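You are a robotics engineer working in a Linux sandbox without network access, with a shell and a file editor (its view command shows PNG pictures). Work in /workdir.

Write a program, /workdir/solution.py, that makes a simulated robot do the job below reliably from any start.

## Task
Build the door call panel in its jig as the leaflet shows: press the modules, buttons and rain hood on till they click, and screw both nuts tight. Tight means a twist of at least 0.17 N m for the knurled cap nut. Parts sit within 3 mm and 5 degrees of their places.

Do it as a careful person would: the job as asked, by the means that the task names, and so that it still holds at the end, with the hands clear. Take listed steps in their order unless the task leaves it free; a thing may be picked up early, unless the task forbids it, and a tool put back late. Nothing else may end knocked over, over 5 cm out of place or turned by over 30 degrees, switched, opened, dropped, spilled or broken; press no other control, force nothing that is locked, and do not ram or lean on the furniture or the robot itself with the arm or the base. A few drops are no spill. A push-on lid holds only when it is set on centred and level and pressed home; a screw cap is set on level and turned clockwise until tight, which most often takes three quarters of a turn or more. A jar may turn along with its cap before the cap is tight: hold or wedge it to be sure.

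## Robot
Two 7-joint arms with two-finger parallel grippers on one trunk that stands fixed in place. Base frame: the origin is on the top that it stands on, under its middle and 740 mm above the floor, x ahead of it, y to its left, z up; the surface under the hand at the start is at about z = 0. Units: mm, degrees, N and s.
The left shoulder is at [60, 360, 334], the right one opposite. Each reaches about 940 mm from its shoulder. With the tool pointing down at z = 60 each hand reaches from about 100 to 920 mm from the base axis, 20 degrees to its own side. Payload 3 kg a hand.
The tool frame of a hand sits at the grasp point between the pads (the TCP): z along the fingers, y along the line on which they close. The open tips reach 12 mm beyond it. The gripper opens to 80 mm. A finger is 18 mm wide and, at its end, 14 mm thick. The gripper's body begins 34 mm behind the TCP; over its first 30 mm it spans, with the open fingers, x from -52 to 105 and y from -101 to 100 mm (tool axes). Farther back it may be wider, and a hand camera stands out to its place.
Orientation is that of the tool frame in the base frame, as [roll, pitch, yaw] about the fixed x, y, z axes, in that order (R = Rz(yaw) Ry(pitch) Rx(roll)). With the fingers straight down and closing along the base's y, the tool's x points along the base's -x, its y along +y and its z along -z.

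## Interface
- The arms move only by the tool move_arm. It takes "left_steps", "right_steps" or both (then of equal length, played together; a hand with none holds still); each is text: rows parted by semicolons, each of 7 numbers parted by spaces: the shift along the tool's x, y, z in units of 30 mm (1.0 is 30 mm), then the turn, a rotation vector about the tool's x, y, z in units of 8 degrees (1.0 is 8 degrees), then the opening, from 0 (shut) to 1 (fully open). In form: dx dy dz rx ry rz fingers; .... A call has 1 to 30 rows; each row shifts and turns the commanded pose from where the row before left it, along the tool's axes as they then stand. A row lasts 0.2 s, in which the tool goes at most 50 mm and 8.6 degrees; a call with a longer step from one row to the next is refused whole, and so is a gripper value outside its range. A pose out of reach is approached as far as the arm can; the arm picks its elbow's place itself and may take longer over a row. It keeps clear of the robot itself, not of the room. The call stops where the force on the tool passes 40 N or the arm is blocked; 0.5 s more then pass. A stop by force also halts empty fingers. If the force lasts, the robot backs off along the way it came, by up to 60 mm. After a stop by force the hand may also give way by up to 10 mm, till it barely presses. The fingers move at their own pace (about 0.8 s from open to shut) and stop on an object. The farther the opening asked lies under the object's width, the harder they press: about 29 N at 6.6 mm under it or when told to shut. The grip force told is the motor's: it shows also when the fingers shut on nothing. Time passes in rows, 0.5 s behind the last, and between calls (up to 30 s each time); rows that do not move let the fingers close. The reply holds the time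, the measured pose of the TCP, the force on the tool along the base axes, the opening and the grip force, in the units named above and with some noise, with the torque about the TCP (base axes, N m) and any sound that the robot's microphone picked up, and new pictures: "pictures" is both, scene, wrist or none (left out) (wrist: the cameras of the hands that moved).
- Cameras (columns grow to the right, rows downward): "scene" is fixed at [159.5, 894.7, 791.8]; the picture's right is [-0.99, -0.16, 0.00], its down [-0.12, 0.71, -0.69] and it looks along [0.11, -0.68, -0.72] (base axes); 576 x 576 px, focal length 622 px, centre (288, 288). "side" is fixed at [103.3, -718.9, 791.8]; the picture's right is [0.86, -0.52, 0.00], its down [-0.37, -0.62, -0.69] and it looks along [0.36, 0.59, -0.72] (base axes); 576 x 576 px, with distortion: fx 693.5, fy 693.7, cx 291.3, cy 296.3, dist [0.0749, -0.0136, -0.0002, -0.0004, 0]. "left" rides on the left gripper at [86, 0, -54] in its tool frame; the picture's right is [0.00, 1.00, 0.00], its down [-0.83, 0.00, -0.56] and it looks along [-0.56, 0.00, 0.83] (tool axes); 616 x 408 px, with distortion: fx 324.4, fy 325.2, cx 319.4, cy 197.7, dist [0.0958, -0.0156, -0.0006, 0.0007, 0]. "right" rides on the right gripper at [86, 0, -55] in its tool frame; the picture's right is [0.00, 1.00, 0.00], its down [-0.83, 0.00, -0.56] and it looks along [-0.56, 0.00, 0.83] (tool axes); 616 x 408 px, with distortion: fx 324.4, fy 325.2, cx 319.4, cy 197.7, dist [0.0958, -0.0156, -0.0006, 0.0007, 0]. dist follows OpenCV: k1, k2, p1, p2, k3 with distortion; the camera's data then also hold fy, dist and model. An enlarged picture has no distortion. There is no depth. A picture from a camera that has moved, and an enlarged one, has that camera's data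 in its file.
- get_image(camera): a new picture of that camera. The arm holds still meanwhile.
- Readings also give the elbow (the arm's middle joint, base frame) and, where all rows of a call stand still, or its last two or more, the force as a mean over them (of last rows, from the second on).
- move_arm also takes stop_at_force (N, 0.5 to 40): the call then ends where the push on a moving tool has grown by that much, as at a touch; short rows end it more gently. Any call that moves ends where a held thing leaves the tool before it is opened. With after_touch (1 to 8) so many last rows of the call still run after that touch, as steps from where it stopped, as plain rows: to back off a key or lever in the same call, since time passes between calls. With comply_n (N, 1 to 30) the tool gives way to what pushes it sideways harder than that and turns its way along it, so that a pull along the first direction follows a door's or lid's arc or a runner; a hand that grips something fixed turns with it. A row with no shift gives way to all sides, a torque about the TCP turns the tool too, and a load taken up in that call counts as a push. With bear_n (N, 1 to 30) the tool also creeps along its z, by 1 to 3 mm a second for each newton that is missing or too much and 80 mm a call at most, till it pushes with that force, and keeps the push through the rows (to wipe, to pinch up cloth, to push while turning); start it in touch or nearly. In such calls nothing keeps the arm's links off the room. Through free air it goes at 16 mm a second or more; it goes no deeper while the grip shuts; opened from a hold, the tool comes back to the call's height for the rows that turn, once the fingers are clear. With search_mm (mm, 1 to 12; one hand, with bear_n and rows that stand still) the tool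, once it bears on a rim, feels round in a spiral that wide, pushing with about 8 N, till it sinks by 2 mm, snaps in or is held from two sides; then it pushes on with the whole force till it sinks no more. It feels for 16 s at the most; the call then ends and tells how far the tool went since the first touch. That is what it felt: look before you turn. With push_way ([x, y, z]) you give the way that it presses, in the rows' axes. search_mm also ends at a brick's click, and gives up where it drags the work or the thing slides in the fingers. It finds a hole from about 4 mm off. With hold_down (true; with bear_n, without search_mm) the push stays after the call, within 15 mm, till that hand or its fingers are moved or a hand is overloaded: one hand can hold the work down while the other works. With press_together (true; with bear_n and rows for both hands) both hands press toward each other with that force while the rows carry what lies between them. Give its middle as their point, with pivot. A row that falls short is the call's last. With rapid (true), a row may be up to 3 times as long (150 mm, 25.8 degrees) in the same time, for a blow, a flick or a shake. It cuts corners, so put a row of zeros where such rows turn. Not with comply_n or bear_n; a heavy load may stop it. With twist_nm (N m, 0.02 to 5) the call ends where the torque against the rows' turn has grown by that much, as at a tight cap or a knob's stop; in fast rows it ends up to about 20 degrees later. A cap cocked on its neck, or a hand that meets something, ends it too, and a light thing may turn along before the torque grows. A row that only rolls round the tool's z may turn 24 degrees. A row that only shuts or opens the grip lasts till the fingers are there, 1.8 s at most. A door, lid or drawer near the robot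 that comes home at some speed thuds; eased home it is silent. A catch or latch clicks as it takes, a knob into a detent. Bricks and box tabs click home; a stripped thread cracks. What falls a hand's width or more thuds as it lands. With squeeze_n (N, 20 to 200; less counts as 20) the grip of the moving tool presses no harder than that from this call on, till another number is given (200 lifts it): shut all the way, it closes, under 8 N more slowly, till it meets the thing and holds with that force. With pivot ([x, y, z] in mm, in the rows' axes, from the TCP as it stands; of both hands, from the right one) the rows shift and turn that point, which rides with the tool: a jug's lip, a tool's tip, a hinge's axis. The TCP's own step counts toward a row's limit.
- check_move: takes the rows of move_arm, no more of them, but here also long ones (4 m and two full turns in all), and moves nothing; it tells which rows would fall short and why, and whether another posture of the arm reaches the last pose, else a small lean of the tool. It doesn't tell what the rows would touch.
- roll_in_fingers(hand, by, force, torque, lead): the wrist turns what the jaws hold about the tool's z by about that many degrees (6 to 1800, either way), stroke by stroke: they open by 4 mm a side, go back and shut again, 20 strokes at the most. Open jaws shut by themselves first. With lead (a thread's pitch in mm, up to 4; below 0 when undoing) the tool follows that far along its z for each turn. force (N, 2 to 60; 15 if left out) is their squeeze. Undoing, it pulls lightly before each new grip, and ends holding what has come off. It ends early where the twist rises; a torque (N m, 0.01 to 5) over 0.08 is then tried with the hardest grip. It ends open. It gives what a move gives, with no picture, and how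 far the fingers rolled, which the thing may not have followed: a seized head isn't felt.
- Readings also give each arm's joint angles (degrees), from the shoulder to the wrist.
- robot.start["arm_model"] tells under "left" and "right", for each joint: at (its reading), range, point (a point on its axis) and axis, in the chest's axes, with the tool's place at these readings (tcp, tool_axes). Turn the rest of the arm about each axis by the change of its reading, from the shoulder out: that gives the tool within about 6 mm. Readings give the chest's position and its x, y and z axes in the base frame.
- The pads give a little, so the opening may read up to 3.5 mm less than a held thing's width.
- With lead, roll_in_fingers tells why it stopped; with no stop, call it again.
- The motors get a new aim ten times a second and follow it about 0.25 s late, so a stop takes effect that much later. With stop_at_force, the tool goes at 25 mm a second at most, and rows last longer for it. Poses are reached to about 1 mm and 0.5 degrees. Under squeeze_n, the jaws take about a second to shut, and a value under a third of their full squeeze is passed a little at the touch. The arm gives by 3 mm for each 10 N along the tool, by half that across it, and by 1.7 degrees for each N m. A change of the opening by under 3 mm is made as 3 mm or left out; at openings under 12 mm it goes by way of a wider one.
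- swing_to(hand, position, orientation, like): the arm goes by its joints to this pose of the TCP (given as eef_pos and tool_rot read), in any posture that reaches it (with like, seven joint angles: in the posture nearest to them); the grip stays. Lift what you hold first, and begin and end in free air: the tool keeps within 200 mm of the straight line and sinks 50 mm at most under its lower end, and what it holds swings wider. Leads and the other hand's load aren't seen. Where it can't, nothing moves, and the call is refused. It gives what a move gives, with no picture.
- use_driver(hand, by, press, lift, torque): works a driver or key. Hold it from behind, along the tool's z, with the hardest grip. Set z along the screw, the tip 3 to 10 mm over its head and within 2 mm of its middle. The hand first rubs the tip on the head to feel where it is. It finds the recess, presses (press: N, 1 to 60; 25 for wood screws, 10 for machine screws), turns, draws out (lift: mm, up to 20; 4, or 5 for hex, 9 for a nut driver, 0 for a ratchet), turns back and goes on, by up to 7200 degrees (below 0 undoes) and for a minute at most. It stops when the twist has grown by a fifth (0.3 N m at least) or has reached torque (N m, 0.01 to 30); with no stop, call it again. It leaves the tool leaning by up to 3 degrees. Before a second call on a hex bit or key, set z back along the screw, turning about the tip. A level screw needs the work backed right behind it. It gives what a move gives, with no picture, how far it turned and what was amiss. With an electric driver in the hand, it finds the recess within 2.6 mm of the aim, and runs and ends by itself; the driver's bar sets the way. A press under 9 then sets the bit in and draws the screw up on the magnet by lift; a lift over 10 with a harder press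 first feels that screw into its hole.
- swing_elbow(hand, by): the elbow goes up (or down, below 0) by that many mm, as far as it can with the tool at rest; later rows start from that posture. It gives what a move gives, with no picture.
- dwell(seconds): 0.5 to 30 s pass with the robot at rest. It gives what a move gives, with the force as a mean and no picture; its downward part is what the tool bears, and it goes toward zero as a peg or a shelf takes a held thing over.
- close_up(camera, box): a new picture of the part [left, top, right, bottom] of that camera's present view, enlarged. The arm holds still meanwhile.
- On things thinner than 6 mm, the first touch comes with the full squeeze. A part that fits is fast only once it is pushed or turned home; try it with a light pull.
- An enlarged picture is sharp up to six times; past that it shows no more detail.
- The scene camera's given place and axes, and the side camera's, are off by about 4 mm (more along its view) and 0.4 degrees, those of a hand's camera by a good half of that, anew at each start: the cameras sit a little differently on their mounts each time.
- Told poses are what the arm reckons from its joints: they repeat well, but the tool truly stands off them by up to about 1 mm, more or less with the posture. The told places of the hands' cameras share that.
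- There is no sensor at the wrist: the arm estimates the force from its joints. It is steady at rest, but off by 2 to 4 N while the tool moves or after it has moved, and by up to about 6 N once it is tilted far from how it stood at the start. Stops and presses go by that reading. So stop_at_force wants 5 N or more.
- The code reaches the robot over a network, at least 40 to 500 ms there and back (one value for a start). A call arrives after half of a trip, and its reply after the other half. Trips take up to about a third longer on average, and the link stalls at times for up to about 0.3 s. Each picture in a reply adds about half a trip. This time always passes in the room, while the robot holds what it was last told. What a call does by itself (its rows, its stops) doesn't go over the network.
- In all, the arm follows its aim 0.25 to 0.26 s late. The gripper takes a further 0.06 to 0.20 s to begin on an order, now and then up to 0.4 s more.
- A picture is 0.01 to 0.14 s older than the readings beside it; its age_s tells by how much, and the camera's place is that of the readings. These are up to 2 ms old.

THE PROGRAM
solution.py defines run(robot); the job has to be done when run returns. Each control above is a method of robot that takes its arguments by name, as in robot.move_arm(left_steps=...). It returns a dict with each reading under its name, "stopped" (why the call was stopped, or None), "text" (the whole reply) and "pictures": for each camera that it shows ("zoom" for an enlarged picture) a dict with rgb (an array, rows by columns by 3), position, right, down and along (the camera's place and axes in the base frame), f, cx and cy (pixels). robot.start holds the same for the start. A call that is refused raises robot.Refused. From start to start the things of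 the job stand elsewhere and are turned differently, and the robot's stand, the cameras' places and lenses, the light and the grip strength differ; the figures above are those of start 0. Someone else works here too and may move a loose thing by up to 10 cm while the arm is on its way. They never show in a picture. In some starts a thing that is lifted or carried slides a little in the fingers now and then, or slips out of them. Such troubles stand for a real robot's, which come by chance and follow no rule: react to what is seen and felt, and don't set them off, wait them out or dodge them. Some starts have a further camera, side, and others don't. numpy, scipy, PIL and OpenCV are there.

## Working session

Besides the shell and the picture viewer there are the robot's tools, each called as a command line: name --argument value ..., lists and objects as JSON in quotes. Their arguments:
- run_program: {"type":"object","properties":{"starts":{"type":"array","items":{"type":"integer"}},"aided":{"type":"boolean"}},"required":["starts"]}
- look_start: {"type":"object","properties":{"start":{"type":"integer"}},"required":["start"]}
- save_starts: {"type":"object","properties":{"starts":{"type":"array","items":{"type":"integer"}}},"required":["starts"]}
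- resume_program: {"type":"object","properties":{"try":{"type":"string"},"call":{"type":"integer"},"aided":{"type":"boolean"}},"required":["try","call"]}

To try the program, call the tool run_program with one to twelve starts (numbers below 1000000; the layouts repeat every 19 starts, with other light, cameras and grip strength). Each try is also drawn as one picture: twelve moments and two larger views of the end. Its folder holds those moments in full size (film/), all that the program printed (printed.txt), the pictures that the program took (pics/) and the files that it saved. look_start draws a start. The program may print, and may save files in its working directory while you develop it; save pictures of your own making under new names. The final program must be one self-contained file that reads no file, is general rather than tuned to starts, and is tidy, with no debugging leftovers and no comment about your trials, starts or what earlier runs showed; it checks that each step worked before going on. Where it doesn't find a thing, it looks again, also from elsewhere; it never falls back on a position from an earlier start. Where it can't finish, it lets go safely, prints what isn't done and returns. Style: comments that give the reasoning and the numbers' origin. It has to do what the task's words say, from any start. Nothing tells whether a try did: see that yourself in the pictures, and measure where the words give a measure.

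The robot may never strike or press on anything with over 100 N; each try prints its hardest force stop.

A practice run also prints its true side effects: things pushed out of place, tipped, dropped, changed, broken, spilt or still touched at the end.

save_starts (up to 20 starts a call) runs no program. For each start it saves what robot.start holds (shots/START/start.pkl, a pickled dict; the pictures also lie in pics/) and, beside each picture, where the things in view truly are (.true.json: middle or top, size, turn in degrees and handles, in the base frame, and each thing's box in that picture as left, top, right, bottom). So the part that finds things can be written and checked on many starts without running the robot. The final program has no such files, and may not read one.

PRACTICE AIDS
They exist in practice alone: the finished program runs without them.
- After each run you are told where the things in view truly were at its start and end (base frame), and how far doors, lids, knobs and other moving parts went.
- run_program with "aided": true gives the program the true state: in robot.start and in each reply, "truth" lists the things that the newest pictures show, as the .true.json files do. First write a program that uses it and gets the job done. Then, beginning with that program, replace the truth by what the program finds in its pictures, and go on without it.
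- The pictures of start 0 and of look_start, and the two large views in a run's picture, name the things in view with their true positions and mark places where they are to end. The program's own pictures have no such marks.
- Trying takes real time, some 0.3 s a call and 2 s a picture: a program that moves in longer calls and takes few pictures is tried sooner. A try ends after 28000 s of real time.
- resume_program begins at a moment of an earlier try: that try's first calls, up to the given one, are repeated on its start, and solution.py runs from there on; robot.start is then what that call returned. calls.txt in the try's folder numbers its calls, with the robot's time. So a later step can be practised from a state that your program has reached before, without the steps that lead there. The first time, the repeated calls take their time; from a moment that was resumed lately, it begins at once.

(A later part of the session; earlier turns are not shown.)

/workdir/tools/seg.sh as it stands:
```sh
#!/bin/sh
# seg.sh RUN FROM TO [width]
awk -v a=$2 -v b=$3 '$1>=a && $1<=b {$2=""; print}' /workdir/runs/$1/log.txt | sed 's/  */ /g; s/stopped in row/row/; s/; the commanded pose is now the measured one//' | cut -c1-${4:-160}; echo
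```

```bash
cd /workdir; tools/seg.sh 046_start4018 100 310 160 | grep -v "view_seat\|view_load.*sup 0.[6-9]" | head -60; tools/seg.sh 046_start4024 760 830 160 | head -20; tools/seg.sh 046_start4014 705 730 200; tools/seg.sh 046_start4011 0 9999 170 | grep -B7 "CHECK nut" | grep -v "fit " 
```

```text
100 fit check_seat backplate sup 0.77 by [0.33 1.14 -0.36 0.10 0.01 -0.08] 255.3 151.1 9.2 -0.0 0.1 -89.9
100 fit check_seat backplate sup 0.79 by [0.34 3.12 -5.46 -0.33 -0.09 -0.08] 255.3 153.0 9.1 0.1 -0.4 -89.9
100 CHECK backplate miss 1.3 [-1.14 0.33 -0.36 -0.01 0.10 -0.08]
100 PLAN board cpu 16 right cost 4.2 w 12 lean -15/-15 G -29.5 -4.1 24.3 -180.0 15.0 -90.0 -> seat
110 fit reach board sup 0.82 by [-2.33 -1.04 -0.43 -0.05 0.08 -0.23] 364.6 413.7 0.0 -0.0 0.1 3.8
114 grip r z 24.3 F [0.5, 0.8, 0.2] M [-0.11, 0.28, -0.02] o 11.0 30.8
123 lower 4.96
125 HIGH board mean [0.22 0.20 4.77] max 6.9
126 insert r z 44.0 F [1.3, -0.1, 3.0] M [0.11, 0.49, -0.13] o 11.0 30.9 STOP the right tool went since the first touch: [-0.6, -2.4, -3.8] row 4 (right hand): 
128 HIGH board mean [4.86 -2.53 0.32] max 0.7
134 lower 5.90
136 HIGH board mean [-0.43 0.07 5.98] max 6.8
137 insert r z 43.5 F [1.1, 0.6, 1.7] M [-0.08, 0.06, -0.01] o 11.0 30.3 STOP the right tool went since the first touch: [0.2, -0.6, -5.2] row 4 (right hand): i
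139 HIGH board mean [5.11 -0.13 0.42] max 0.8
145 lower 5.19
147 HIGH board mean [0.27 -0.14 4.78] max 6.1
148 insert r z 42.9 F [1.0, 1.3, 1.7] M [0.1, 0.28, -0.21] o 11.2 30.7 STOP the right tool went since the first touch: [-0.4, -2.3, -3.5] row 4 (right hand): it
150 HIGH board mean [4.96 -2.42 0.36] max 0.8
151 TROUBLE the board does not go onto its seat
160 lower 0.10
162 PLAN board cpu 17 right cost 5.2 w 12 lean -15/-15 G -29.5 -4.1 24.3 -180.0 15.0 -90.0 -> seat
173 fit reach board sup 0.83 by [-0.43 0.86 0.26 -0.05 0.04 0.14] 364.2 414.5 0.3 -0.1 0.1 4.0
177 grip r z 25.4 F [1.0, 0.7, 1.5] M [-0.17, 0.25, -0.08] o 10.9 31.3
186 lower 0.37
188 HIGH board mean [5.40 -0.08 0.29] max 0.7
194 lower 0.37
196 HIGH board mean [5.49 0.25 0.36] max 0.7
202 lower 0.43
204 HIGH board mean [5.35 0.25 0.44] max 0.8
205 TROUBLE the board does not go onto its seat
214 lower -0.46
216 PLAN board cpu 18 right cost 5.8 w 12 lean 15/15 G -29.5 -4.1 24.3 180.0 -15.0 90.0 -> seat
234 fit reach board sup 0.78 by [-0.00 1.35 0.46 0.01 -0.05 -0.14] 364.1 415.9 0.7 -0.0 0.0 3.8
238 grip r z 25.0 F [1.1, 1.3, 0.5] M [-0.28, 0.3, -0.08] o 11.0 30.9
254 lower 0.07
256 down board mean [-0.43 0.11 -0.02] max 1.2
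260 fit check_seat board sup 0.78 by [0.07 0.18 0.12 -0.15 -0.34 0.03] 256.0 149.9 20.9 0.3 -0.2 -89.9
260 fit check_seat board sup 0.77 by [0.11 0.15 -4.81 -0.11 -0.68 0.02] 256.1 149.9 21.0 0.7 -0.1 -89.9
260 CHECK board miss 0.6 [-0.18 0.07 0.12 0.33 -0.16 0.03]
260 PLAN camera cpu 20 right cost 4.4 w 30 lean 30/30 G 6.8 0.0 23.5 180.0 -30.0 180.0 -> seat
276 fit reach camera sup 0.85 by [1.77 0.26 0.11 -0.00 0.00 0.04] 187.8 -111.8 0.4 -0.0 0.0 145.7
280 grip r z 23.9 F [2.0, 0.4, 2.4] M [0.15, 0.4, -0.05] o 29.3 30.9
293 lower 5.12
295 HIGH camera mean [-0.41 0.25 5.45] max 5.6
296 insert r z 48.0 F [1.5, 0.7, 0.8] M [-0.1, 0.12, -0.15] o 29.9 31.1 STOP the right tool went since the first touch: [-0.9, 1.1, -2.6] row 4 (right hand): th
298 HIGH camera mean [-0.98 2.72 5.79] max 6.8
304 lower 5.89
306 HIGH camera mean [-0.06 -0.52 5.90] max 6.0
306 TROUBLE the camera does not go onto its seat

761 grip r z 21.5 F [-2.1, -1.7, -0.2] M [-0.06, -0.28, 0.02] o 29.2 35.2
765 travel r z 106.0 F [-0.5, -2.3, -2.3] M [0.24, -0.13, -0.2] o 0.0 25.4 STOP stopped (right hand): the held thing left the tool
765 TROUBLE the green slipped out of the fingers
790 identify 49 0.78 green 381.8 85.0 9.1 -36.3 90.0 106.0 | 0.30 hood
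790 PLAN green cpu 94
790 TROUBLE no way is found to move the green
795 identify 49 0.75 green 381.5 85.2 9.2 -1.9 90.0 140.2 | 0.28 hood
795 PLAN green cpu 95
795 TROUBLE no way is found to move the green

711 fit view_load reader sup 0.71 by [0.89 -0.16 0.90 0.04 1.18 -0.28]
714 lower 1.45
716 fit view_load reader sup 0.56 by [-0.59 0.06 -0.04 0.06 -0.97 0.09]
716 fit view_load reader sup 0.55 by [3.37 -0.02 1.86 0.02 -1.26 -0.01]
716 fit view_load reader sup 0.54 by [9.36 0.00 1.20 -0.01 12.59 0.01]
716 fit view_load reader sup 0.56 by [-1.05 0.00 4.67 -0.03 -11.46 0.01]
716 fit view_load reader sup 0.56 by [3.47 -0.00 -4.77 0.02 -0.32 -0.00]
716 fit view_load reader sup 0.55 by [9.15 -0.01 -5.62 0.06 12.56 -0.00]
716 fit view_load reader sup 0.49 by [0.66 -0.04 -0.07 -0.01 -3.65 -0.09]
716 fit view_load reader sup 0.56 by [-4.35 -0.02 1.83 0.03 -0.84 -0.01]
716 fit view_load reader sup 0.55 by [1.88 -0.01 1.16 -0.00 13.48 -0.01]
716 fit view_load reader sup 0.51 by [-7.42 0.02 4.70 0.02 -8.22 0.06]
716 fit view_load reader sup 0.56 by [-4.57 -0.02 -5.17 0.04 -1.24 -0.00]
716 fit view_load reader sup 0.46 by [-3.98 0.04 -0.75 0.13 1.53 0.08]
716 down reader mean [0.39 -0.19 1.78] max 2.1
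717 press l z 46.5 F [0.3, -1.5, 1.2] M [0.18, -0.15, -0.17] o 29.0 43.8 STOP heard: snap
719 PLAN fascia cpu 74 left cost 4.1 w 48 lean 0/0 G -0.0 0.0 17.5 180.0 0.0 0.0 -> seat
720 TROUBLE the left arm cannot reach down there
720 PLAN fascia cpu 75 left cost 4.2 w 48 lean 0/0 G -0.0 0.0 17.5 180.0 0.0 180.0 -> seat
720 TROUBLE the left arm cannot reach down there
720 PLAN fascia cpu 77 left cost 2.8 w 48 lean 0/0 G -0.0 0.0 17.5 180.0 0.0 180.0 -> 450.0 160.0 0.0 0.0 0.0 -90.0
725 fit reach fascia sup 0.89 by [-0.63 -0.27 -0.20 0.06 0.01 0.11] 468.6 442.8 -0.1 -0.0 0.1 -88.1
729 grip l z 17.5 F [0.2, -1.3, 0.0] M [0.11, -0.05, -0.12] o 47.5 44.0

732 stroke 168 z 62.1 aim 61.4 nut 45.4 F [-1.1, 1.0, 0.7] o 22.8
733 screw r z 61.4 F [0.5, 1.2, 1.3] M [-0.18, 0.04, 0.1] o 22.8 38.7 STOP row 21 (right hand): the torque grew by the amount asked
739 stroke 168 z 61.7 aim 61.4 nut 45.4 F [2.2, 1.2, -0.1] o 23.0
740 screw r z 61.2 F [-0.3, -0.7, 1.7] M [-0.02, 0.1, 0.06] o 22.3 38.7 STOP row 3 (right hand): the torque grew by the amount asked
744 CHECK nut miss 1.2 [-0.22 -0.40 0.04 1.79 -2.15 0.11]
--
875 stroke 168 z 61.7 aim 61.3 nut 45.3 F [-2.5, -1.1, 2.5] o 22.8
876 screw l z 60.7 F [-4.1, -1.8, 1.9] M [0.15, -0.26, -0.33] o 22.3 39.2 STOP row 21 (left hand): the torque grew by the amount asked
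882 stroke 168 z 60.5 aim 61.0 nut 45.0 F [-3.9, -0.9, 1.6] o 22.8
883 screw l z 60.2 F [-1.5, -2.1, 1.4] M [0.37, -0.11, -0.08] o 22.8 39.3 STOP row 3 (left hand): the torque grew by the amount asked
887 CHECK nut miss 1.1 [-0.66 -0.52 -0.48 0.46 0.02 -0.31]
```

```bash
cd /workdir && wc -l src/*.py && ls tools && grep -n "def \|^class " src/70_job.py
```

```text
    73 src/10_geometry.py
   314 src/20_shapes.py
    48 src/25_colour.py
   198 src/30_fit.py
   200 src/35_search.py
   128 src/50_chain.py
   145 src/55_room.py
   313 src/60_arm.py
   245 src/65_grasp.py
   185 src/68_finder.py
   354 src/70_job.py
  2203 total
b1.py
b2.py
b3.py
b4.py
b5.py
base.py
bundle.py
c1.py
dbg.py
dev.py
dry.py
e1.py
e2.py
e3.py
e4.py
e5.py
e6.py
exp1.py
fing.py
k1.py
k2.py
k3.py
k4.py
k5.py
k6.py
kin0.py
layouts.py
ld.py
lg.sh
mk.sh
mk2.sh
mont.py
p1.py
p2.py
p3.py
p4.py
p5.py
plan1.py
plan2.py
plan3.py
plot.py
q1.py
q2.py
res.py
seg.sh
sm.sh
stat.py
sub.py
sv.py
sweep.py
truthfit.py
vw.py
why.py
x1.py
x2.py
x3.py
x4.py
x5.py
x6.py
x7.py
x8.py
xa.py
xb.py
18:class Job:
19:    def __init__(self, robot):
31:    def built(self):
35:    def seat(self, part, like=np.eye(4)):
41:    def miss(self, part):
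44:    def lies_on_seat(self, part):
49:    def view_seat(self, arm, part):
67:    def check_seat(self, arm, part):
82:    def approach(self, arm, tool):
86:    def reach(self, part, move):
103:    def take(self, part, move):
109:    def pick(self, part, move):
117:    def view_load(self, arm):
133:    def lower(self, arm, target):
141:    def lay_down(self, arm, target, result):
150:    def height_over(self, arm, target):
158:    def insert(self, arm, target):
183:    def press(self, arm, clearance=0):
187:    def rock(self, arm, part):
194:    def free_turn(self, arm, stud, way):
207:    def screw(self, arm, nut, move):
234:    def put_on(self, part, move):
247:    def fit(self, part, move):
273:    def recover(self, part):
290:    def advance(self, part, straight):
302:    def attempt(self, part, straight=True):
313:    def explore(self):
324:    def is_cramped(self, part):
330:    def build(self):
343:def run(robot):
```

```bash
cd /workdir && cat src/70_job.py
```

```text
# ---------------------------------------------------------------------------------------------
# The job
# ---------------------------------------------------------------------------------------------

# The leaflet's steps: each part, its place along the panel and its height over the table.
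STEPS = [('backplate', 0, 10), ('board', 0, 20.6),
         *[(kind, x, 22.3) for kind, (x, *_) in MODULES.items()],
         ('fascia', 0, 26), ('nut', -STUD_X, 45.5), ('nut', STUD_X, 45.5), ('hood', -117.5, 36.5)]
CLICKING = (*MODULES, 'hood')
SQUEEZE = 40        # N; enough to press a part home, and a nut slips in it before its thread suffers
GOOD, MATCH = 0.56, 0.45    # from close by, 0.6 and more of a shape's edges show; of a wrong pose's, 0.4
TWIST = 0.35        # N m; twice what the nuts need, as the arm's estimate of it is rough
THREAD = 6.5        # mm that a nut goes down its stud, at 1 mm a turn


class Job:
    def __init__(self, robot):
        self.jig, self.parts = Thing('jig'), [Thing(*step) for step in STEPS]
        self.room = Room([self.jig, *self.parts])
        self.arms = left, right = [Arm(robot, name, self.room) for name in ('left', 'right')]
        left.other, right.other = right, left
        self.finder, self.planner = Finder(self.room, self.arms), Planner(self.room, self.arms)
        self.troubles = Trouble, robot.Refused
        self.origin = None      # where the part in the hand was picked up

    # -- the panel --

    @property
    def built(self):
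        """The parts that are on so far; they shift together within the jig's play."""
        return [part for part in self.parts if part.fitted] or [self.jig]

    def seat(self, part, like=np.eye(4)):
        """Where a part belongs; of the ways that it may face there, the one most like a pose."""
        base = self.built[0]
        seat = base.pose @ inverse(base.seat) @ part.seat
        return min((seat @ S for S in part.shape.symmetries), key=lambda T: apart(T, like)[1])

    def miss(self, part):
        return corner_miss(part.shape, part.pose, self.seat(part, part.pose))

    def lies_on_seat(self, part):
        """Whether a part lacks no more than its last push or turns; any other is taken off."""
        limit = THREAD + 3 if part.kind == 'nut' else 4.5 if part.kind in CLICKING else 0
        return part.pose is not None and self.miss(part) < limit

    def view_seat(self, arm, part):
        """Take a picture round a part's seat, and measure in it where the panel stands."""
        corners = box_corners(part.shape.bounds + [[[-45, 45], [-15, 15], [0, 0]]])
        view = arm.look(apply(self.seat(part), corners))
        built, base, fingers = self.built, self.built[0], view.blockers
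        view.blockers = fingers + self.room.known([self.jig, *built])
        places = [inverse(base.pose) @ thing.pose for thing in built]
        panel = joined([(thing.shape, T) for thing, T in zip(built, places)])
        level = on_table(*base.pose[:2, 3], heading(base.pose[:3, 0])) @ base.seat
        error = 4 if base is self.jig else 1.2      # the jig has been seen from afar only
        pose, support = fit_pose(panel, level, [view], [error, error, 0.7, 0.05, 0.05, error / 4])
        if support < 0.7 * MATCH:       # many of the panel's edges lie in its own shade
            raise Trouble('the panel does not look as it should')
        for thing, T in zip(built, places):
            thing.pose = pose @ T
        view.blockers = fingers + [thing.item for thing in built]
        return view

    def check_seat(self, arm, part):
        """Measure a part that was just let go; gives how far its corners are off their places."""
        view = self.view_seat(arm, part)
        shape, seat, tilt = part.shape, self.seat(part, part.pose), 120 / part.shape.size.max()
        # It lies either on its seat, or some mm higher and aslant.
        fits = [fit_pose(shape, shift(z=z) @ seat, [view], np.repeat([error, error * tilt], 3))
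                for z, error in ((0, 1), (5, 2.5))]
        part.pose, support = max(fits, key=lambda fit: fit[1] + 0.03 * (fit is fits[0]))
        if support < MATCH:
            part.lose()
            raise Trouble(f'the {part.kind} does not show on its seat')
        return self.miss(part)

    # -- carrying --

    def approach(self, arm, tool):
        self.planner.at = arm, tool
        arm.hover(tool)

    def reach(self, part, move):
        """Look at a part from close by, and bring the open fingers to it."""
        arm, shape = move.arm, part.shape
        arm.grip(move.width + JAW_ROOM)
        self.approach(arm, part.pose @ move.grasp)
        view = arm.look(apply(part.pose, box_corners(shape.bounds + (-12, 12))))
        view.blockers += self.room.known([part])
        freedom = aslant(shape, part.pose, 1) if part.aslant else [lying(shape, 2.5)]
        pose, support = fit_pose(shape, part.pose, [view], *freedom)
        if support < MATCH:
            part.lose()
            raise Trouble(f'the {part.kind} is not where it was')
        part.pose, tool = pose, pose @ move.grasp
        arm.move(shift(z=arm.aim[2, 3] - tool[2, 3]) @ tool)
        if arm.touch(tool, 12) and arm.aim[2, 3] > tool[2, 3] + 2:
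            raise Trouble(f'the hand met something over the {part.kind}')

    def take(self, part, move):
        self.reach(part, move)
        move.arm.grip(0, squeeze_n=SQUEEZE)
        if not -3.5 < move.arm.read('opening') - move.width < 1.5:
            raise Trouble(f'the fingers did not close on the {part.kind} as planned')

    def pick(self, part, move):
        self.take(part, move)
        arm, self.origin = move.arm, part.pose
        arm.load = Load(part, inverse(part.pose) @ arm.aim, move.width)
        self.room.snapped, part.searches = False, 0
        part.lose()
        arm.rise(arm.aim)

    def view_load(self, arm):
        """Measure how the part sits in the fingers: the pads leave it free in their own plane."""
        part, grasp, _ = arm.load
        guess = arm.pose @ inverse(grasp)
        view = arm.look(apply(guess, box_corners(part.shape.bounds + (-10, 10))))
        pose, support = fit_pose(part.shape, guess, [view], [2, 0.3, 2, 0.7, 3, 0.7], arm.pose)
        if support < GOOD:      # it may have slid, or swung about the line between the pads
            guesses = [arm.pose @ shift(x, 0, z) @ turn(y=angle) @ inverse(grasp)
                       for x, z, angle in itertools.product((-4, 4), (-2, 5), (0, -14, 14))]
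            fits = [fit_pose(part.shape, T, [view], [3, 0.3, 3, 1, 5, 1], arm.pose) for T in guesses]
            pose, support = max([(pose, support + 0.05), *fits], key=lambda fit: fit[1])
        if support < MATCH:
            raise Trouble(f'the {part.kind} does not show in the fingers as it should')
        arm.load = arm.load._replace(grasp=inverse(pose) @ arm.pose)
        return pose

    def lower(self, arm, target):
        """Lower the load to a pose till it touches; gives how far over that it stopped."""
        self.view_load(arm)
        tool = target @ arm.load.grasp
        arm.move(shift(z=max(arm.aim[2, 3] - tool[2, 3], 40)) @ tool)
        arm.touch(shift(z=-6) @ tool, 36)
        return arm.pose[2, 3] - tool[2, 3]

    def lay_down(self, arm, target, result):
        self.approach(arm, target @ arm.load.grasp)
        if self.lower(arm, target) > 4:
            raise Trouble('something lies in the way on the table')
        arm.load.thing.put(result)
        arm.let_go()

    # -- fitting --

    def height_over(self, arm, target):
        """How far the load's highest end stands over its seat; infinite if it is beside it."""
        if self.room.snapped:
            return 0.0
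        corners = box_corners(arm.load.thing.shape.bounds)
        off = apply(self.view_load(arm), corners) - apply(target, corners)
        return off[:, 2].max() if norm(off[:, :2].mean(0)) < 5 else np.inf

    def insert(self, arm, target):
        """Bring the load down onto its seat, and feel for that where the load hangs on a rim."""
        part = arm.load.thing
        # A module goes in to 2 mm over its seat; it hangs at 3.5 mm on its header's chamfer and at
        # 6.5 mm on its top. An end of a long part hangs at 5 mm or more.
        allowed = THREAD + 0.7 if part.kind == 'nut' else 3.0
        for attempt in range(3):
            self.lower(arm, target)
            height = self.height_over(arm, target)
            if part.kind == 'camera' and height > 5.6 and (part.tries < 3 or attempt):
                # Its top is square but its socket is oblong, so it may be a quarter turn off. Both
                # ways get a plain try first, as feeling round would push it off the header.
                arm.load = arm.load._replace(grasp=turn(z=-90) @ arm.load.grasp)
                self.origin = self.origin @ turn(z=90)
                break
            if allowed < height < 15:
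                arm.move(rest=4, bear_n=8, search_mm=2 + attempt, push_way=list(-arm.aim[2, :3]))
                height = self.height_over(arm, target)
            if height <= allowed:
                part.put(shift(z=height) @ target)
                part.seated, arm.load = True, None
                return
            arm.rise(target @ arm.load.grasp)
        raise Trouble(f'the {part.kind} does not go onto its seat')

    def press(self, arm, clearance=0):
        """Press a push fit till it clicks. It takes up to 25 N; the arm gives 9 mm under 30 N."""
        arm.move(shift(z=-16 - clearance) @ arm.aim, step=1.5, stop_at_force=30)

    def rock(self, arm, part):
        """Keep pressing and rock from finger to finger, so that at some point both bear alike."""
        axis = np.cross(arm.aim[:3, 1], (0, 0, 1))
        poses = [nudge(arm.aim, np.r_[0, 0, 0, angle * axis], part.middle + (0, 0, 12))
                 for angle in (-1, 1, 5, -5, 0)]
        arm.move(*poses, rate=0.8, bear_n=30, push_way=list(-arm.aim[2, :3]))

    def free_turn(self, arm, stud, way):
        """The poses through which the hand can turn about a stud, clockwise or back."""
        q, poses = arm.joints, []
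        for angle in range(8, 170, 8):
            tool = screwed(stud, way * angle) @ arm.aim
            q, reached = arm.chain.solve(tool[None], q, free=True)
            if not reached[0] or arm.chain.slack(q)[0] < 4 or arm.self_gap(q)[0] < 0:
                break
            poses.append(tool)
        while poses and not arm.can(*poses):
            poses = poses[:-2]
        return poses

    def screw(self, arm, nut, move):
        """Turn a nut down stroke by stroke; it is tight if it stops the hand twice in a row."""
        seat_z, was_stopped = self.seat(nut)[2, 3], False
        left = nut.pose[2, 3] - seat_z      # in mm, and so in turns
        for _ in range(60):
            start, poses = arm.aim, self.free_turn(arm, nut.pose, 1)
            # A millimetre too deep gives the 3 N that make the thread catch.
            poses = [shift(z=-1 - 8 * i / 360) @ T for i, T in enumerate(poses)]
            stopped = arm.move(*poses, twist_nm=TWIST)
            angle = apart(start, arm.pose)[1]
            left -= angle / 360
            nut.pose = shift(z=seat_z + max(left, 0) - nut.pose[2, 3]) @ nut.pose
            if stopped and was_stopped and angle < 50:
                return 'torque' in stopped and left < 2
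            if left < -3.5:
                break
            was_stopped = stopped
            arm.grip(move.width + JAW_ROOM)
            # The next grip is the planned one, centred on the nut where it now stands.
            yaw = heading(arm.aim[:3, 1]) - heading((nut.pose @ move.grasp)[:3, 1])
            arm.move(nut.pose @ turn(z=yaw) @ move.grasp)
            arm.move(*self.free_turn(arm, nut.pose, -1))
            arm.grip(0, squeeze_n=SQUEEZE)
            if abs(arm.read('opening') - move.width) > 3:
                break
        return False

    def put_on(self, part, move):
        """Carry a part to its seat; the fingers still hold it there."""
        # The arm's errors change with its posture, so the seat is measured in the one that counts.
        arm = move.arm
        arm.grip(move.width + JAW_ROOM)
        self.approach(arm, move.target @ move.grasp)
        self.view_seat(arm, part)
        target = self.seat(part, move.target)
        self.pick(part, move)
        self.approach(arm, target @ arm.load.grasp)
        part.tries += 1
        self.insert(arm, target)

    def fit(self, part, move):
        """Take a part to its seat, unless it lies there already, and fix it there."""
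        arm = move.arm
        if part.seated and part.kind == 'hood':
            self.reach(part, move)
            self.press(arm, 8)
            if not self.room.snapped:
                self.rock(arm, part)
        else:
            (self.take if part.seated else self.put_on)(part, move)
            # Pressed by one wall, the hood would only tilt.
            if part.kind in CLICKING and move.width > 10:
                self.press(arm)
        fast = self.screw(arm, part, move) if part.kind == 'nut' else part.kind not in CLICKING
        arm.let_go()
        if not (part.kind in CLICKING and self.room.snapped):
            miss = self.check_seat(arm, part)
            if miss > 3.5 or not fast:
                part.seated, part.aslant = self.lies_on_seat(part), True
                raise Trouble(f'the {part.kind} is not home yet')
        if part is not self.parts[0]:
            part.pose = self.seat(part, part.pose)
        part.fitted = True

    # -- the whole --

    def recover(self, part):
        """Put back what is held, and lift the hands clear."""
        self.planner.failures.append(self.planner.at)
        self.planner.at = None
        for arm in self.arms:
            if arm.load:
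                with contextlib.suppress(Trouble):
                    arm.rise(arm.aim)
                    self.lay_down(arm, self.origin, self.origin)
                    return
            if arm.load:
                with contextlib.suppress(Trouble):
                    arm.touch(shift(z=-arm.aim[2, 3]) @ arm.aim, 0)
                part.lose(arm.aim[:3, 3])
            if arm.aim[2, 3] < 90:
                arm.let_go()

    def advance(self, part, straight):
        """Make one move with a part: to its seat, or to a spot for a new grip."""
        move = self.planner.plan(part, self.seat(part), straight)
        if move.arm is None:
            part.lose()
            raise Trouble(f'no way is found to move the {part.kind}')
        if move.result is None:
            self.fit(part, move)
        else:
            self.pick(part, move)
            self.lay_down(move.arm, move.target, move.result)

    def attempt(self, part, straight=True):
        if part.pose is None:
            if not self.finder.seek(part):
                raise Trouble(f'the {part.kind} is not found')
            part.seated = self.lies_on_seat(part)
        try:
            self.advance(part, straight)
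        except self.troubles as trouble:
            print(f'Trying again: {trouble}.')
            self.recover(part)

    def explore(self):
        for arm in self.arms:
            # The leaflet stands 265 mm high, from x = 500 on.
            up = shift(z=420 - arm.aim[2, 3]) @ arm.aim
            arm.move(shift(z=np.clip(350 - arm.aim[2, 3], 0, 100)) @ arm.aim,
                     shift(x=min(0, 520 - up[0, 3])) @ up)
        self.finder.survey()
        if self.jig.pose is None and not self.finder.seek(self.jig):
            raise Trouble('the jig is not found')
        self.jig.seated = True

    def is_cramped(self, part):
        """Whether a loose part lies so close to the jig that the panel will be in the hand's way."""
        if part.pose is None or part.seated:
            return False
        return box_distance(self.jig.shape.bounds, apply(inverse(self.jig.pose), part.middle)) < 28

    def build(self):
        for step, part in enumerate(self.parts):
            if part.kind == 'camera':       # from here on the panel grows tall
                for other in self.parts[step + 1:]:
                    if not other.shape.is_long and self.is_cramped(other):
                        self.attempt(other, straight=False)
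            for _ in range(18):
                if not part.fitted:
                    self.attempt(part)
            if not part.fitted:
                raise Trouble(f'the {part.kind} could not be fitted')


def run(robot):
    job = Job(robot)
    try:
        job.explore()
        job.build()
    except job.troubles as trouble:
        print(f'Giving up: {trouble}.')
    for arm in job.arms:
        with contextlib.suppress(*job.troubles):
            arm.travel(PARKED)
    left = [part.kind for part in job.parts if not part.fitted]
    print(f'Not done: {", ".join(left)}.' if left else 'The panel is built.')
```

```bash
cd /workdir && cat src/30_fit.py src/68_finder.py
```

```text
# ---------------------------------------------------------------------------------------------
# Fitting a shape's edges to pictures
# ---------------------------------------------------------------------------------------------

def camera_pose(picture):
    T = shift(*picture['position'])
    axes = np.column_stack([picture[key] for key in ('right', 'down', 'along')])
    T[:3, :3] = Rotation.from_matrix(axes).as_matrix()
    return T


class View:
    """An undistorted picture with its camera's pose (x right, y down, z along the view)."""

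    def __init__(self, picture, pose, mat=None):
        self.rgb = np.asarray(picture['rgb'])
        self.f = picture['f']
        self.centre = np.array([picture['cx'], picture['cy']]) - 0.5    # pixel middles at integers
        self.pose = pose
        self.mat = mat_colour(self.rgb) if mat is None else mat
        self.blockers = []      # (shape, pose) of what is known to stand in the picture
        self.robot = np.zeros((0, 4))       # spheres round the robot's links: x, y, z, radius
        self.smooth = cv2.GaussianBlur(self.rgb.astype(np.float32), (0, 0), 0.8)

    def paints(self):
        return paint_maps(self.smooth, self.mat)

    def hidden(self):
        """The pixels that the robot and the blockers take up."""
        v, u = np.indices(self.rgb.shape[:2])[:, ::4, ::4]
        rays = np.dstack([u - self.centre[0], v - self.centre[1], np.full(u.shape, self.f)])
        centres = apply(inverse(self.pose), self.robot[:, :3])
        along = (rays / np.linalg.norm(rays, axis=2, keepdims=True) @ centres.T).clip(min=0)
        hit = (np.square(centres).sum(1) - along ** 2 < self.robot[:, 3] ** 2).any(2)
        return (cv2.resize(hit.astype(np.uint8), self.rgb.shape[1::-1]) > 0) | self.covered(self.blockers, 2)

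    def open_paints(self):
        """The paint maps with a border; there and where the robot hides things, any paint may be."""
        maps = np.where(self.hidden[..., None], 0.3, self.paints)
        return np.pad(maps, ((1, 1), (1, 1), (0, 0)), constant_values=0.3)

    @property
    def eye(self):
        return self.pose[:3, 3]

    def project(self, points):
        p = apply(inverse(self.pose), points)
        return self.f * p[..., :2] / np.maximum(p[..., 2:], 1.0) + self.centre

    def ground(self, uv, z=0.0):
        """Where the rays through some pixels meet a level plane."""
        rays = np.c_[(uv - self.centre) / self.f, np.ones(len(uv))] @ self.pose[:3, :3].T
        return self.eye + rays * (z - self.eye[2]) / np.minimum(rays[:, 2:], -0.05)

    def inside(self, uv, margin=0):
        rows, cols = self.rgb.shape[:2]
        return ((uv >= margin) & (uv <= np.array([cols, rows]) - 1 - margin)).all(-1)

    def outline(self, corners):
        return cv2.convexHull(self.project(corners).clip(-9000, 9000).round().astype(np.int32))

    def covered(self, items, grow=1):
        """The pixels that some (shape, pose) take up."""
        mask = np.zeros(self.rgb.shape[:2], np.uint8)
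        for shape, T in items:
            for _, corners in shape.solids:
                cv2.fillConvexPoly(mask, self.outline(apply(T, corners)), 1)
        return cv2.dilate(mask, None, iterations=grow) > 0

    def visible(self, shape, T):
        """Indices of the shape's edge points that this view shows."""
        points = apply(T, shape.points)
        uv = self.project(points)
        index = np.flatnonzero(self.inside(uv, 4))
        for other, U in [(shape, T), *self.blockers]:
            back = inverse(U)
            index = index[~other.hides(apply(back, self.eye), apply(back, points[index]))]
        # Lines that are seen end on, or behind each other, must not outweigh the rest.
        cells = uv[index] // (0.8 * self.f / norm(points.mean(0) - self.eye))
        return np.sort(index[np.unique(cells @ (1, 4096), return_index=True)[1]])


def sample(image, uv):
    """Bilinear samples of an image at an n x m x 2 array of pixel places."""
    uv = uv.astype(np.float32)
    return cv2.remap(image, uv[..., 0], uv[..., 1], cv2.INTER_LINEAR,
                     borderMode=cv2.BORDER_REPLICATE)


class Profiles:
    """The picture's edges that run beside a shape's edge points, up to `reach` mm off.

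    Per point: `jacobian`, how a nudge of the shape about the centre moves it across its edge;
    `places` (mm across) and `strengths` (0 to 1) of the edges found that way, pixel by pixel.
    """

    def __init__(self, view, shape, T, index, reach, centre):
        points = apply(T, shape.points[index])
        uv = view.project(points)
        along = view.project(points + 0.1 * shape.tangents[index] @ T[:3, :3].T) - uv
        self.scale = view.f / np.maximum((points - view.eye) @ view.pose[:3, 2], 1.0)   # px per mm
        length = np.linalg.norm(along, axis=1) + 1e-9
        along /= length[:, None]
        across = along[:, ::-1] * [-1, 1]
        slant = (across * (uv - view.centre)).sum(1, keepdims=True) / view.f
        direction = np.hstack([across, -slant]) @ view.pose[:3, :3].T
        self.jacobian = np.hstack([direction, np.cross(points - centre, direction) * math.pi / 180])

        n = int(np.clip(reach * self.scale.max(), 3, 120)) + 2
        steps = np.arange(-n, n + 1.0)
        grid = uv[:, None] + across[:, None] * steps[None, :, None]
        before, here, after = (sample(view.smooth, grid + k * along[:, None]) for k in (-2, 0, 2))
        profile = (before + here + after) / 3
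        slope = np.linalg.norm(profile[:, 2:] - profile[:, :-2], axis=2) / 2
        # An edge that crosses the model's at a wide angle belongs to something else.
        lengthwise = np.linalg.norm(after - before, axis=2)[:, 2:-2] / 4
        left, peak, right = slope[:, :-2], slope[:, 1:-1], slope[:, 2:]
        is_peak = (peak > left) & (peak >= right) & (lengthwise < 0.7 * peak)
        is_peak &= (length > 0.02 * self.scale)[:, None]      # not seen end on
        fraction = 0.5 * (left - right) / np.minimum(left - 2 * peak + right, -1e-9)
        self.places = (steps[2:-2] + is_peak * fraction) / self.scale[:, None]
        # Contrast makes an edge as strong in the shade as in the light; the offset keeps the
        # grain in black areas from counting. Grain gives up to 0.015, real edges 0.04 and more.
        contrast = peak / (profile[:, 2:-2].mean(2) + 25)
        self.strengths = is_peak * contrast ** 3 / (contrast ** 3 + 0.03 ** 3)

    def support(self, nudges, tolerance):
        """For each nudge, the number of points that then lie on an edge."""
        sigma = max(tolerance * self.scale.mean(), 0.9)
        table = ndimage.gaussian_filter1d(self.strengths, sigma, mode='constant')
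        table = np.pad(np.minimum(table * sigma * math.sqrt(2 * math.pi), 1), ((0, 0), (1, 1)))
        column = (nudges @ self.jacobian.T) * self.scale + table.shape[1] / 2
        return table[np.arange(len(table)), column.clip(0, table.shape[1] - 1).astype(int)].sum(1)

    def nearest(self, tolerance):
        """Per point: the offset to the edges close by, a weight for it, and its support."""
        sigma = np.maximum(tolerance, 0.9 / self.scale)[:, None]
        belief = self.strengths * np.exp(-0.5 * (self.places / sigma) ** 2)
        total = belief.sum(1)
        return (belief * self.places).sum(1) / (total + 1e-9), total / (total + 0.15), belief.max(1)


def fit_pose(shape, guess, views, freedom, axes=np.eye(4)):
    """Pull a guessed pose onto the pictures' edges.

    freedom: how far the pose is likely to be off the guess, along and about the given axes.
    Gives the pose and the share of the visible edge points that lie on a picture's edge.
    """
    basis = np.kron(np.eye(2), axes[:3, :3]) * freedom      # x is the nudge in these units
    centre = apply(guess, shape.middle)

    def pose(x):
        return nudge(guess, basis @ x, centre)

    def profiles(x, shown, reach):
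        return [Profiles(view, shape, pose(x), index, reach, centre + (basis @ x)[:3])
                for view, index in shown]

    def showing(x, most):
        shown = [(view, view.visible(shape, pose(x))) for view in views]
        return [(view, i[::len(i) // most + 1]) for view, i in shown if len(i) >= 8]

    # Edges run side by side a millimetre or two apart, so the whole range is searched first:
    # the best of many random nudges breed ever closer ones.
    rng, shown = np.random.default_rng(0), showing(np.zeros(6), 250)
    if not shown:
        return guess, 0.0
    moves = np.vstack([p.jacobian for p in profiles(np.zeros(6), shown, 0)]) @ basis
    effect = np.sqrt(np.square(moves).mean(0)) + 1e-6
    tolerance, count = norm(effect), len(moves)
    found = profiles(np.zeros(6), shown, 3 * tolerance)
    x = np.vstack([np.zeros(6), rng.normal(0, 1, (1500, 6))])
    for tolerance in tolerance / np.array([4, 7, 12, 20]):
        merit = sum(p.support(x @ basis.T, tolerance) for p in found) / count
        best = x[np.argsort(0.004 * np.square(x).sum(1) - merit)[:40]]
        steps = rng.normal(0, 1, (20, *best.shape)) * np.minimum(tolerance / effect, 0.5)
        x = np.vstack([best, *(best + steps)])

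    x = best[0]
    for tolerance in (max(2 * tolerance, 0.4), max(tolerance, 0.25), 0.2):
        shown = showing(x, 500)
        if not shown:
            return guess, 0.0
        for _ in range(3):
            A, b, support = np.eye(6), -x, []
            for p in profiles(x, shown, 2.5 * tolerance):
                offset, weight, seen = p.nearest(tolerance)
                # Neighbouring points share their errors, so each counts for less than one.
                J, weight = p.jacobian @ basis, weight / (0.3 + 2 * tolerance) ** 2
                A, b = A + J.T @ (J * weight[:, None]), b + J.T @ (weight * offset)
                support.append(seen)
            x = x + np.linalg.solve(A, b)
    return pose(x), float(np.concatenate(support).mean())


# ---------------------------------------------------------------------------------------------
# Finding the things
# ---------------------------------------------------------------------------------------------

# A right match mostly scores over 0.6, and a wrong one under 0.4. Between these two bounds, a
# match counts only till a better one is found.
SEEN, SURE = 0.42, 0.55


class Finder:
    def __init__(self, room, arms):
        self.room, self.arms = room, arms

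    def overlook(self, x, y, z):
        """Bring a camera to a point, looking about straight down; gives its arm."""
        # The picture's long side should run along the table's depth, and each arm keep to its side.
        yaws = np.arange(0, 360, 30)
        turns = np.array([turn(z=yaw) @ turn(y=26) @ DOWN for yaw in yaws])
        options = []
        for arm, side in zip(self.arms, (1, -1)):
            tools = np.array([shift(*([x, y, z] - (T @ arm.camera)[:3, 3])) @ T for T in turns])
            postures, costs = arm.postures(tools)
            costs += 2 + side * (2 * np.sin(np.radians(yaws)) - (y - 50) / 100)
            costs[self.room.travel_gap(tools, arm.gap, None) < 15] = np.inf
            options += zip(costs, [arm] * len(yaws), postures, tools)
        for cost, arm, q, tool in sorted(options, key=lambda option: option[0])[:4]:
            if np.isfinite(cost):
                with contextlib.suppress(Trouble):
                    arm.travel(q, tool)
                    arm.grip(80)
                    return arm
        raise Trouble('no camera can be brought there')

    def whole_view(self, arm):
        """A picture of all that the hand sees; the first one also calibrates its camera."""
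        if arm.mat is None:
            view = arm.look()
            camera, support = fit_mount(view)
            if support > 0.6:
                arm.camera, arm.mat = camera, view.mat
        return arm.look()

    def missing(self, is_long):
        return [t for t in self.room.things if t.score < SURE and t.shape.is_long == is_long]

    def find_long(self, views):
        for thing in self.missing(True):
            for view in views:
                cells = ndimage.binary_dilation(on_ground(view, self.room.unexplained(view, thing)), iterations=2)
                spots = GROUND[::2, ::2][cells[::2, ::2]]
                for score, _, pose in identify(view, {thing.kind: 0}, spots, 10)[:1]:
                    if score > max(thing.score, SEEN):
                        thing.put(pose, score)

    def patches(self, view):
        """Corners of the ground round each unexplained patch that could be a small part or two."""
        count, labels = cv2.connectedComponents(cv2.morphologyEx(
            self.room.unexplained(view, *self.missing(False)), cv2.MORPH_CLOSE, np.ones((5, 5))))
        found = []
        for label in range(1, count):
            uv = np.argwhere(labels == label)[:, ::-1]
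            places = view.ground(uv, 10)
            low, high = places.min(0), places.max(0)
            area = len(uv) * (norm(low - view.eye) / view.f) ** 2
            # A nut covers 400 square mm, the hood up to 4000.
            if area > 150 and norm(high - low) < 170 and view.inside(uv, 3).all():
                found.append((low, high))
        return sorted(found, key=lambda corners: norm(sum(corners) / 2 - view.eye))

    def find_small(self, arm, view):
        tried = []
        while self.missing(False):
            fresh = [(low, high) for low, high in self.patches(view)
                     if all(norm(low - a) + norm(high - b) > 15 for a, b in tried)]
            if not fresh:
                return
            tried.append(fresh[0])
            middle, half = sum(fresh[0]) / 2, np.maximum((fresh[0][1] - fresh[0][0]) / 2 - 15, 15)
            zoom = arm.look(middle + np.outer((-1, 1), [*half[:2] + 30, 0]))
            spots = middle[:2] + np.mgrid[-half[0]:half[0] + 1:5, -half[1]:half[1] + 1:5].reshape(2, -1).T
            # Of two nuts, the less sure one is sought. A part that was surely seen elsewhere has to
            # match much better here; upside down, the buttons all look alike.
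            loose = {t.kind: t for t in sorted(self.room.things, key=lambda t: -t.score)
                     if not t.seated and not t.shape.is_long}
            kinds = {kind: 0.1 * (thing.score >= SURE) for kind, thing in loose.items()}
            for score, kind, pose in identify(zoom, kinds, spots, 5):
                if score > max(loose[kind].score, SEEN):
                    loose[kind].put(pose, score)
                    break

    def scan(self, x, y, z):
        """Look down from a point: forget the loose things that are gone, and find missing ones."""
        arm = self.overlook(x, y, z)
        view = self.whole_view(arm)
        for thing in self.room.things:
            if thing.pose is not None and not thing.seated:
                if paint_scores(view, paint_template(thing.shape, thing.pose), thing.pose[None]) < 0.22:
                    thing.lose()
        self.find_long([view])
        self.find_small(arm, view)

    def survey(self, dx=0, dy=0):
        """Chart the whole table from four points, 520 mm up; each sees 600 mm of its width."""
        points = [(350 + dx, y + dy, 520) for y in (590, 220, -450, -110)]
        views = [self.whole_view(self.overlook(*point)) for point in points]
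        bare = self.room.chart_mat(views)
        self.find_long(views)
        for point in points[::-1]:
            if self.missing(False) or self.missing(True):
                self.scan(*point)
        self.room.chart_clutter(views, bare)

    def views_round(self, thing, point, height, corners=None):
        """Pictures from three sides of a point, in which what was to be expected counts less."""
        x, y, _ = point.clip((260, -600, 0), (480, 700, 0))
        views = []
        for dx, dy in ((90, 0), (-40, -100), (-40, 100)):
            with contextlib.suppress(Trouble):
                view = self.overlook(x + dx, y + dy, height).look(corners)
                view.paints = view.paints * (1 - 0.6 * self.room.expected(view, thing)[..., None])
                views.append(view)
        if len(views) < 2:
            raise Trouble('no camera can be brought there')
        return views

    def rummage(self, thing, point):
        """Look round a point for a thing that may lie on others, or lean against them."""
        shape, views = thing.shape, self.views_round(thing, point, 500)
        cells = np.mgrid[-220:221:5, -220:221:5, 5:66:10].reshape(3, -1).T + point * (1, 1, 0)
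        cells = cells[((cells[:, :2] > self.room.mat[0]) & (cells[:, :2] < self.room.mat[1])).all(1)]
        # Where its paints show unexpectedly in all pictures, something like it is.
        likeness = np.zeros(len(cells))
        for view in views:
            uv = (view.project(cells) + 1.5).clip(0, np.array(view.rgb.shape[1::-1])).astype(int)
            maps = view.open_paints[..., np.unique(shape.paints)].max(2)
            likeness += cv2.blur(maps, (7, 7))[uv[:, 1], uv[:, 0]]
        cells, tried = cells[np.argsort(-likeness)[:3000]], []
        guesses = [guess for rest in shape.rests for guess in tumble_search(views, shape, rest, 50, cells, 15)]
        for _, guess in sorted(guesses, key=lambda entry: -entry[0]):
            middle = apply(guess, shape.middle)
            if len(tried) < 3 and all(norm(middle - other) > 40 for other in tried):
                tried.append(middle)
                if self.inspect(thing, guess) >= SURE:
                    return

    def inspect(self, thing, guess):
        """Settle from close by how a thing lies, if it is about where it is guessed to be."""
        shape, middle = thing.shape, apply(guess, thing.shape.middle)
        corners = apply(guess, box_corners(shape.bounds + (-20, 20)))
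        views = self.views_round(thing, middle, 470 if shape.is_long else 330, corners)
        # By paint alone a narrow face fits within a wide one, so the edges tell the leans apart.
        rows = []
        for rest, lean in itertools.product(shape.rests, (5, 20, 50)):
            for _, guess in tumble_search(views, shape, rest, lean, middle[None], 3):
                pose, support = settle(shape, guess, views, *aslant(shape, guess, 2.5))
                paint = np.mean([paint_scores(view, paint_template(shape), pose[None]) for view in views])
                rows.append((pose, paint, support, sum(len(view.visible(shape, pose)) for view in views)))
        poses, paints, supports, counts = map(np.array, zip(*rows))
        # A face that shows few edges finds them all more easily.
        scores = paints ** 0.5 * (0.2 + supports * (counts / max(counts.max(), 1)) ** 0.2)
        if scores.max() > max(thing.score, SEEN):
            thing.put(poses[scores.argmax()], scores.max(), aslant=True)
        return scores.max()

    def seek(self, thing):
        """Look for a thing round where it was last, then all over the table, then on the panel."""
        looks = [functools.partial(self.survey, *offset) for offset in ((-80, 90), (70, -90))]
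        if thing.last_seen is not None:
            x, y, _ = thing.last_seen.clip((230, -600, 0), (480, 700, 0))
            near = [functools.partial(self.scan, x + dx, y + dy, 450) for dx, dy in ((0, 0), (60, 90))]
            # Where the quick look has misled before, the thorough one comes first.
            near.insert(0 if thing.searches % 3 == 2 else 2,
                        functools.partial(self.rummage, thing, thing.last_seen))
            looks = [*near, *looks, functools.partial(self.rummage, thing, self.room.things[0].middle)]
        thing.searches += 1
        for look in looks:
            with contextlib.suppress(Trouble):
                look()
                if SEEN < thing.score < SURE and not thing.aslant:
                    self.inspect(thing, thing.pose)
            if thing.score >= SURE:
                break
        return thing.pose is not None
```

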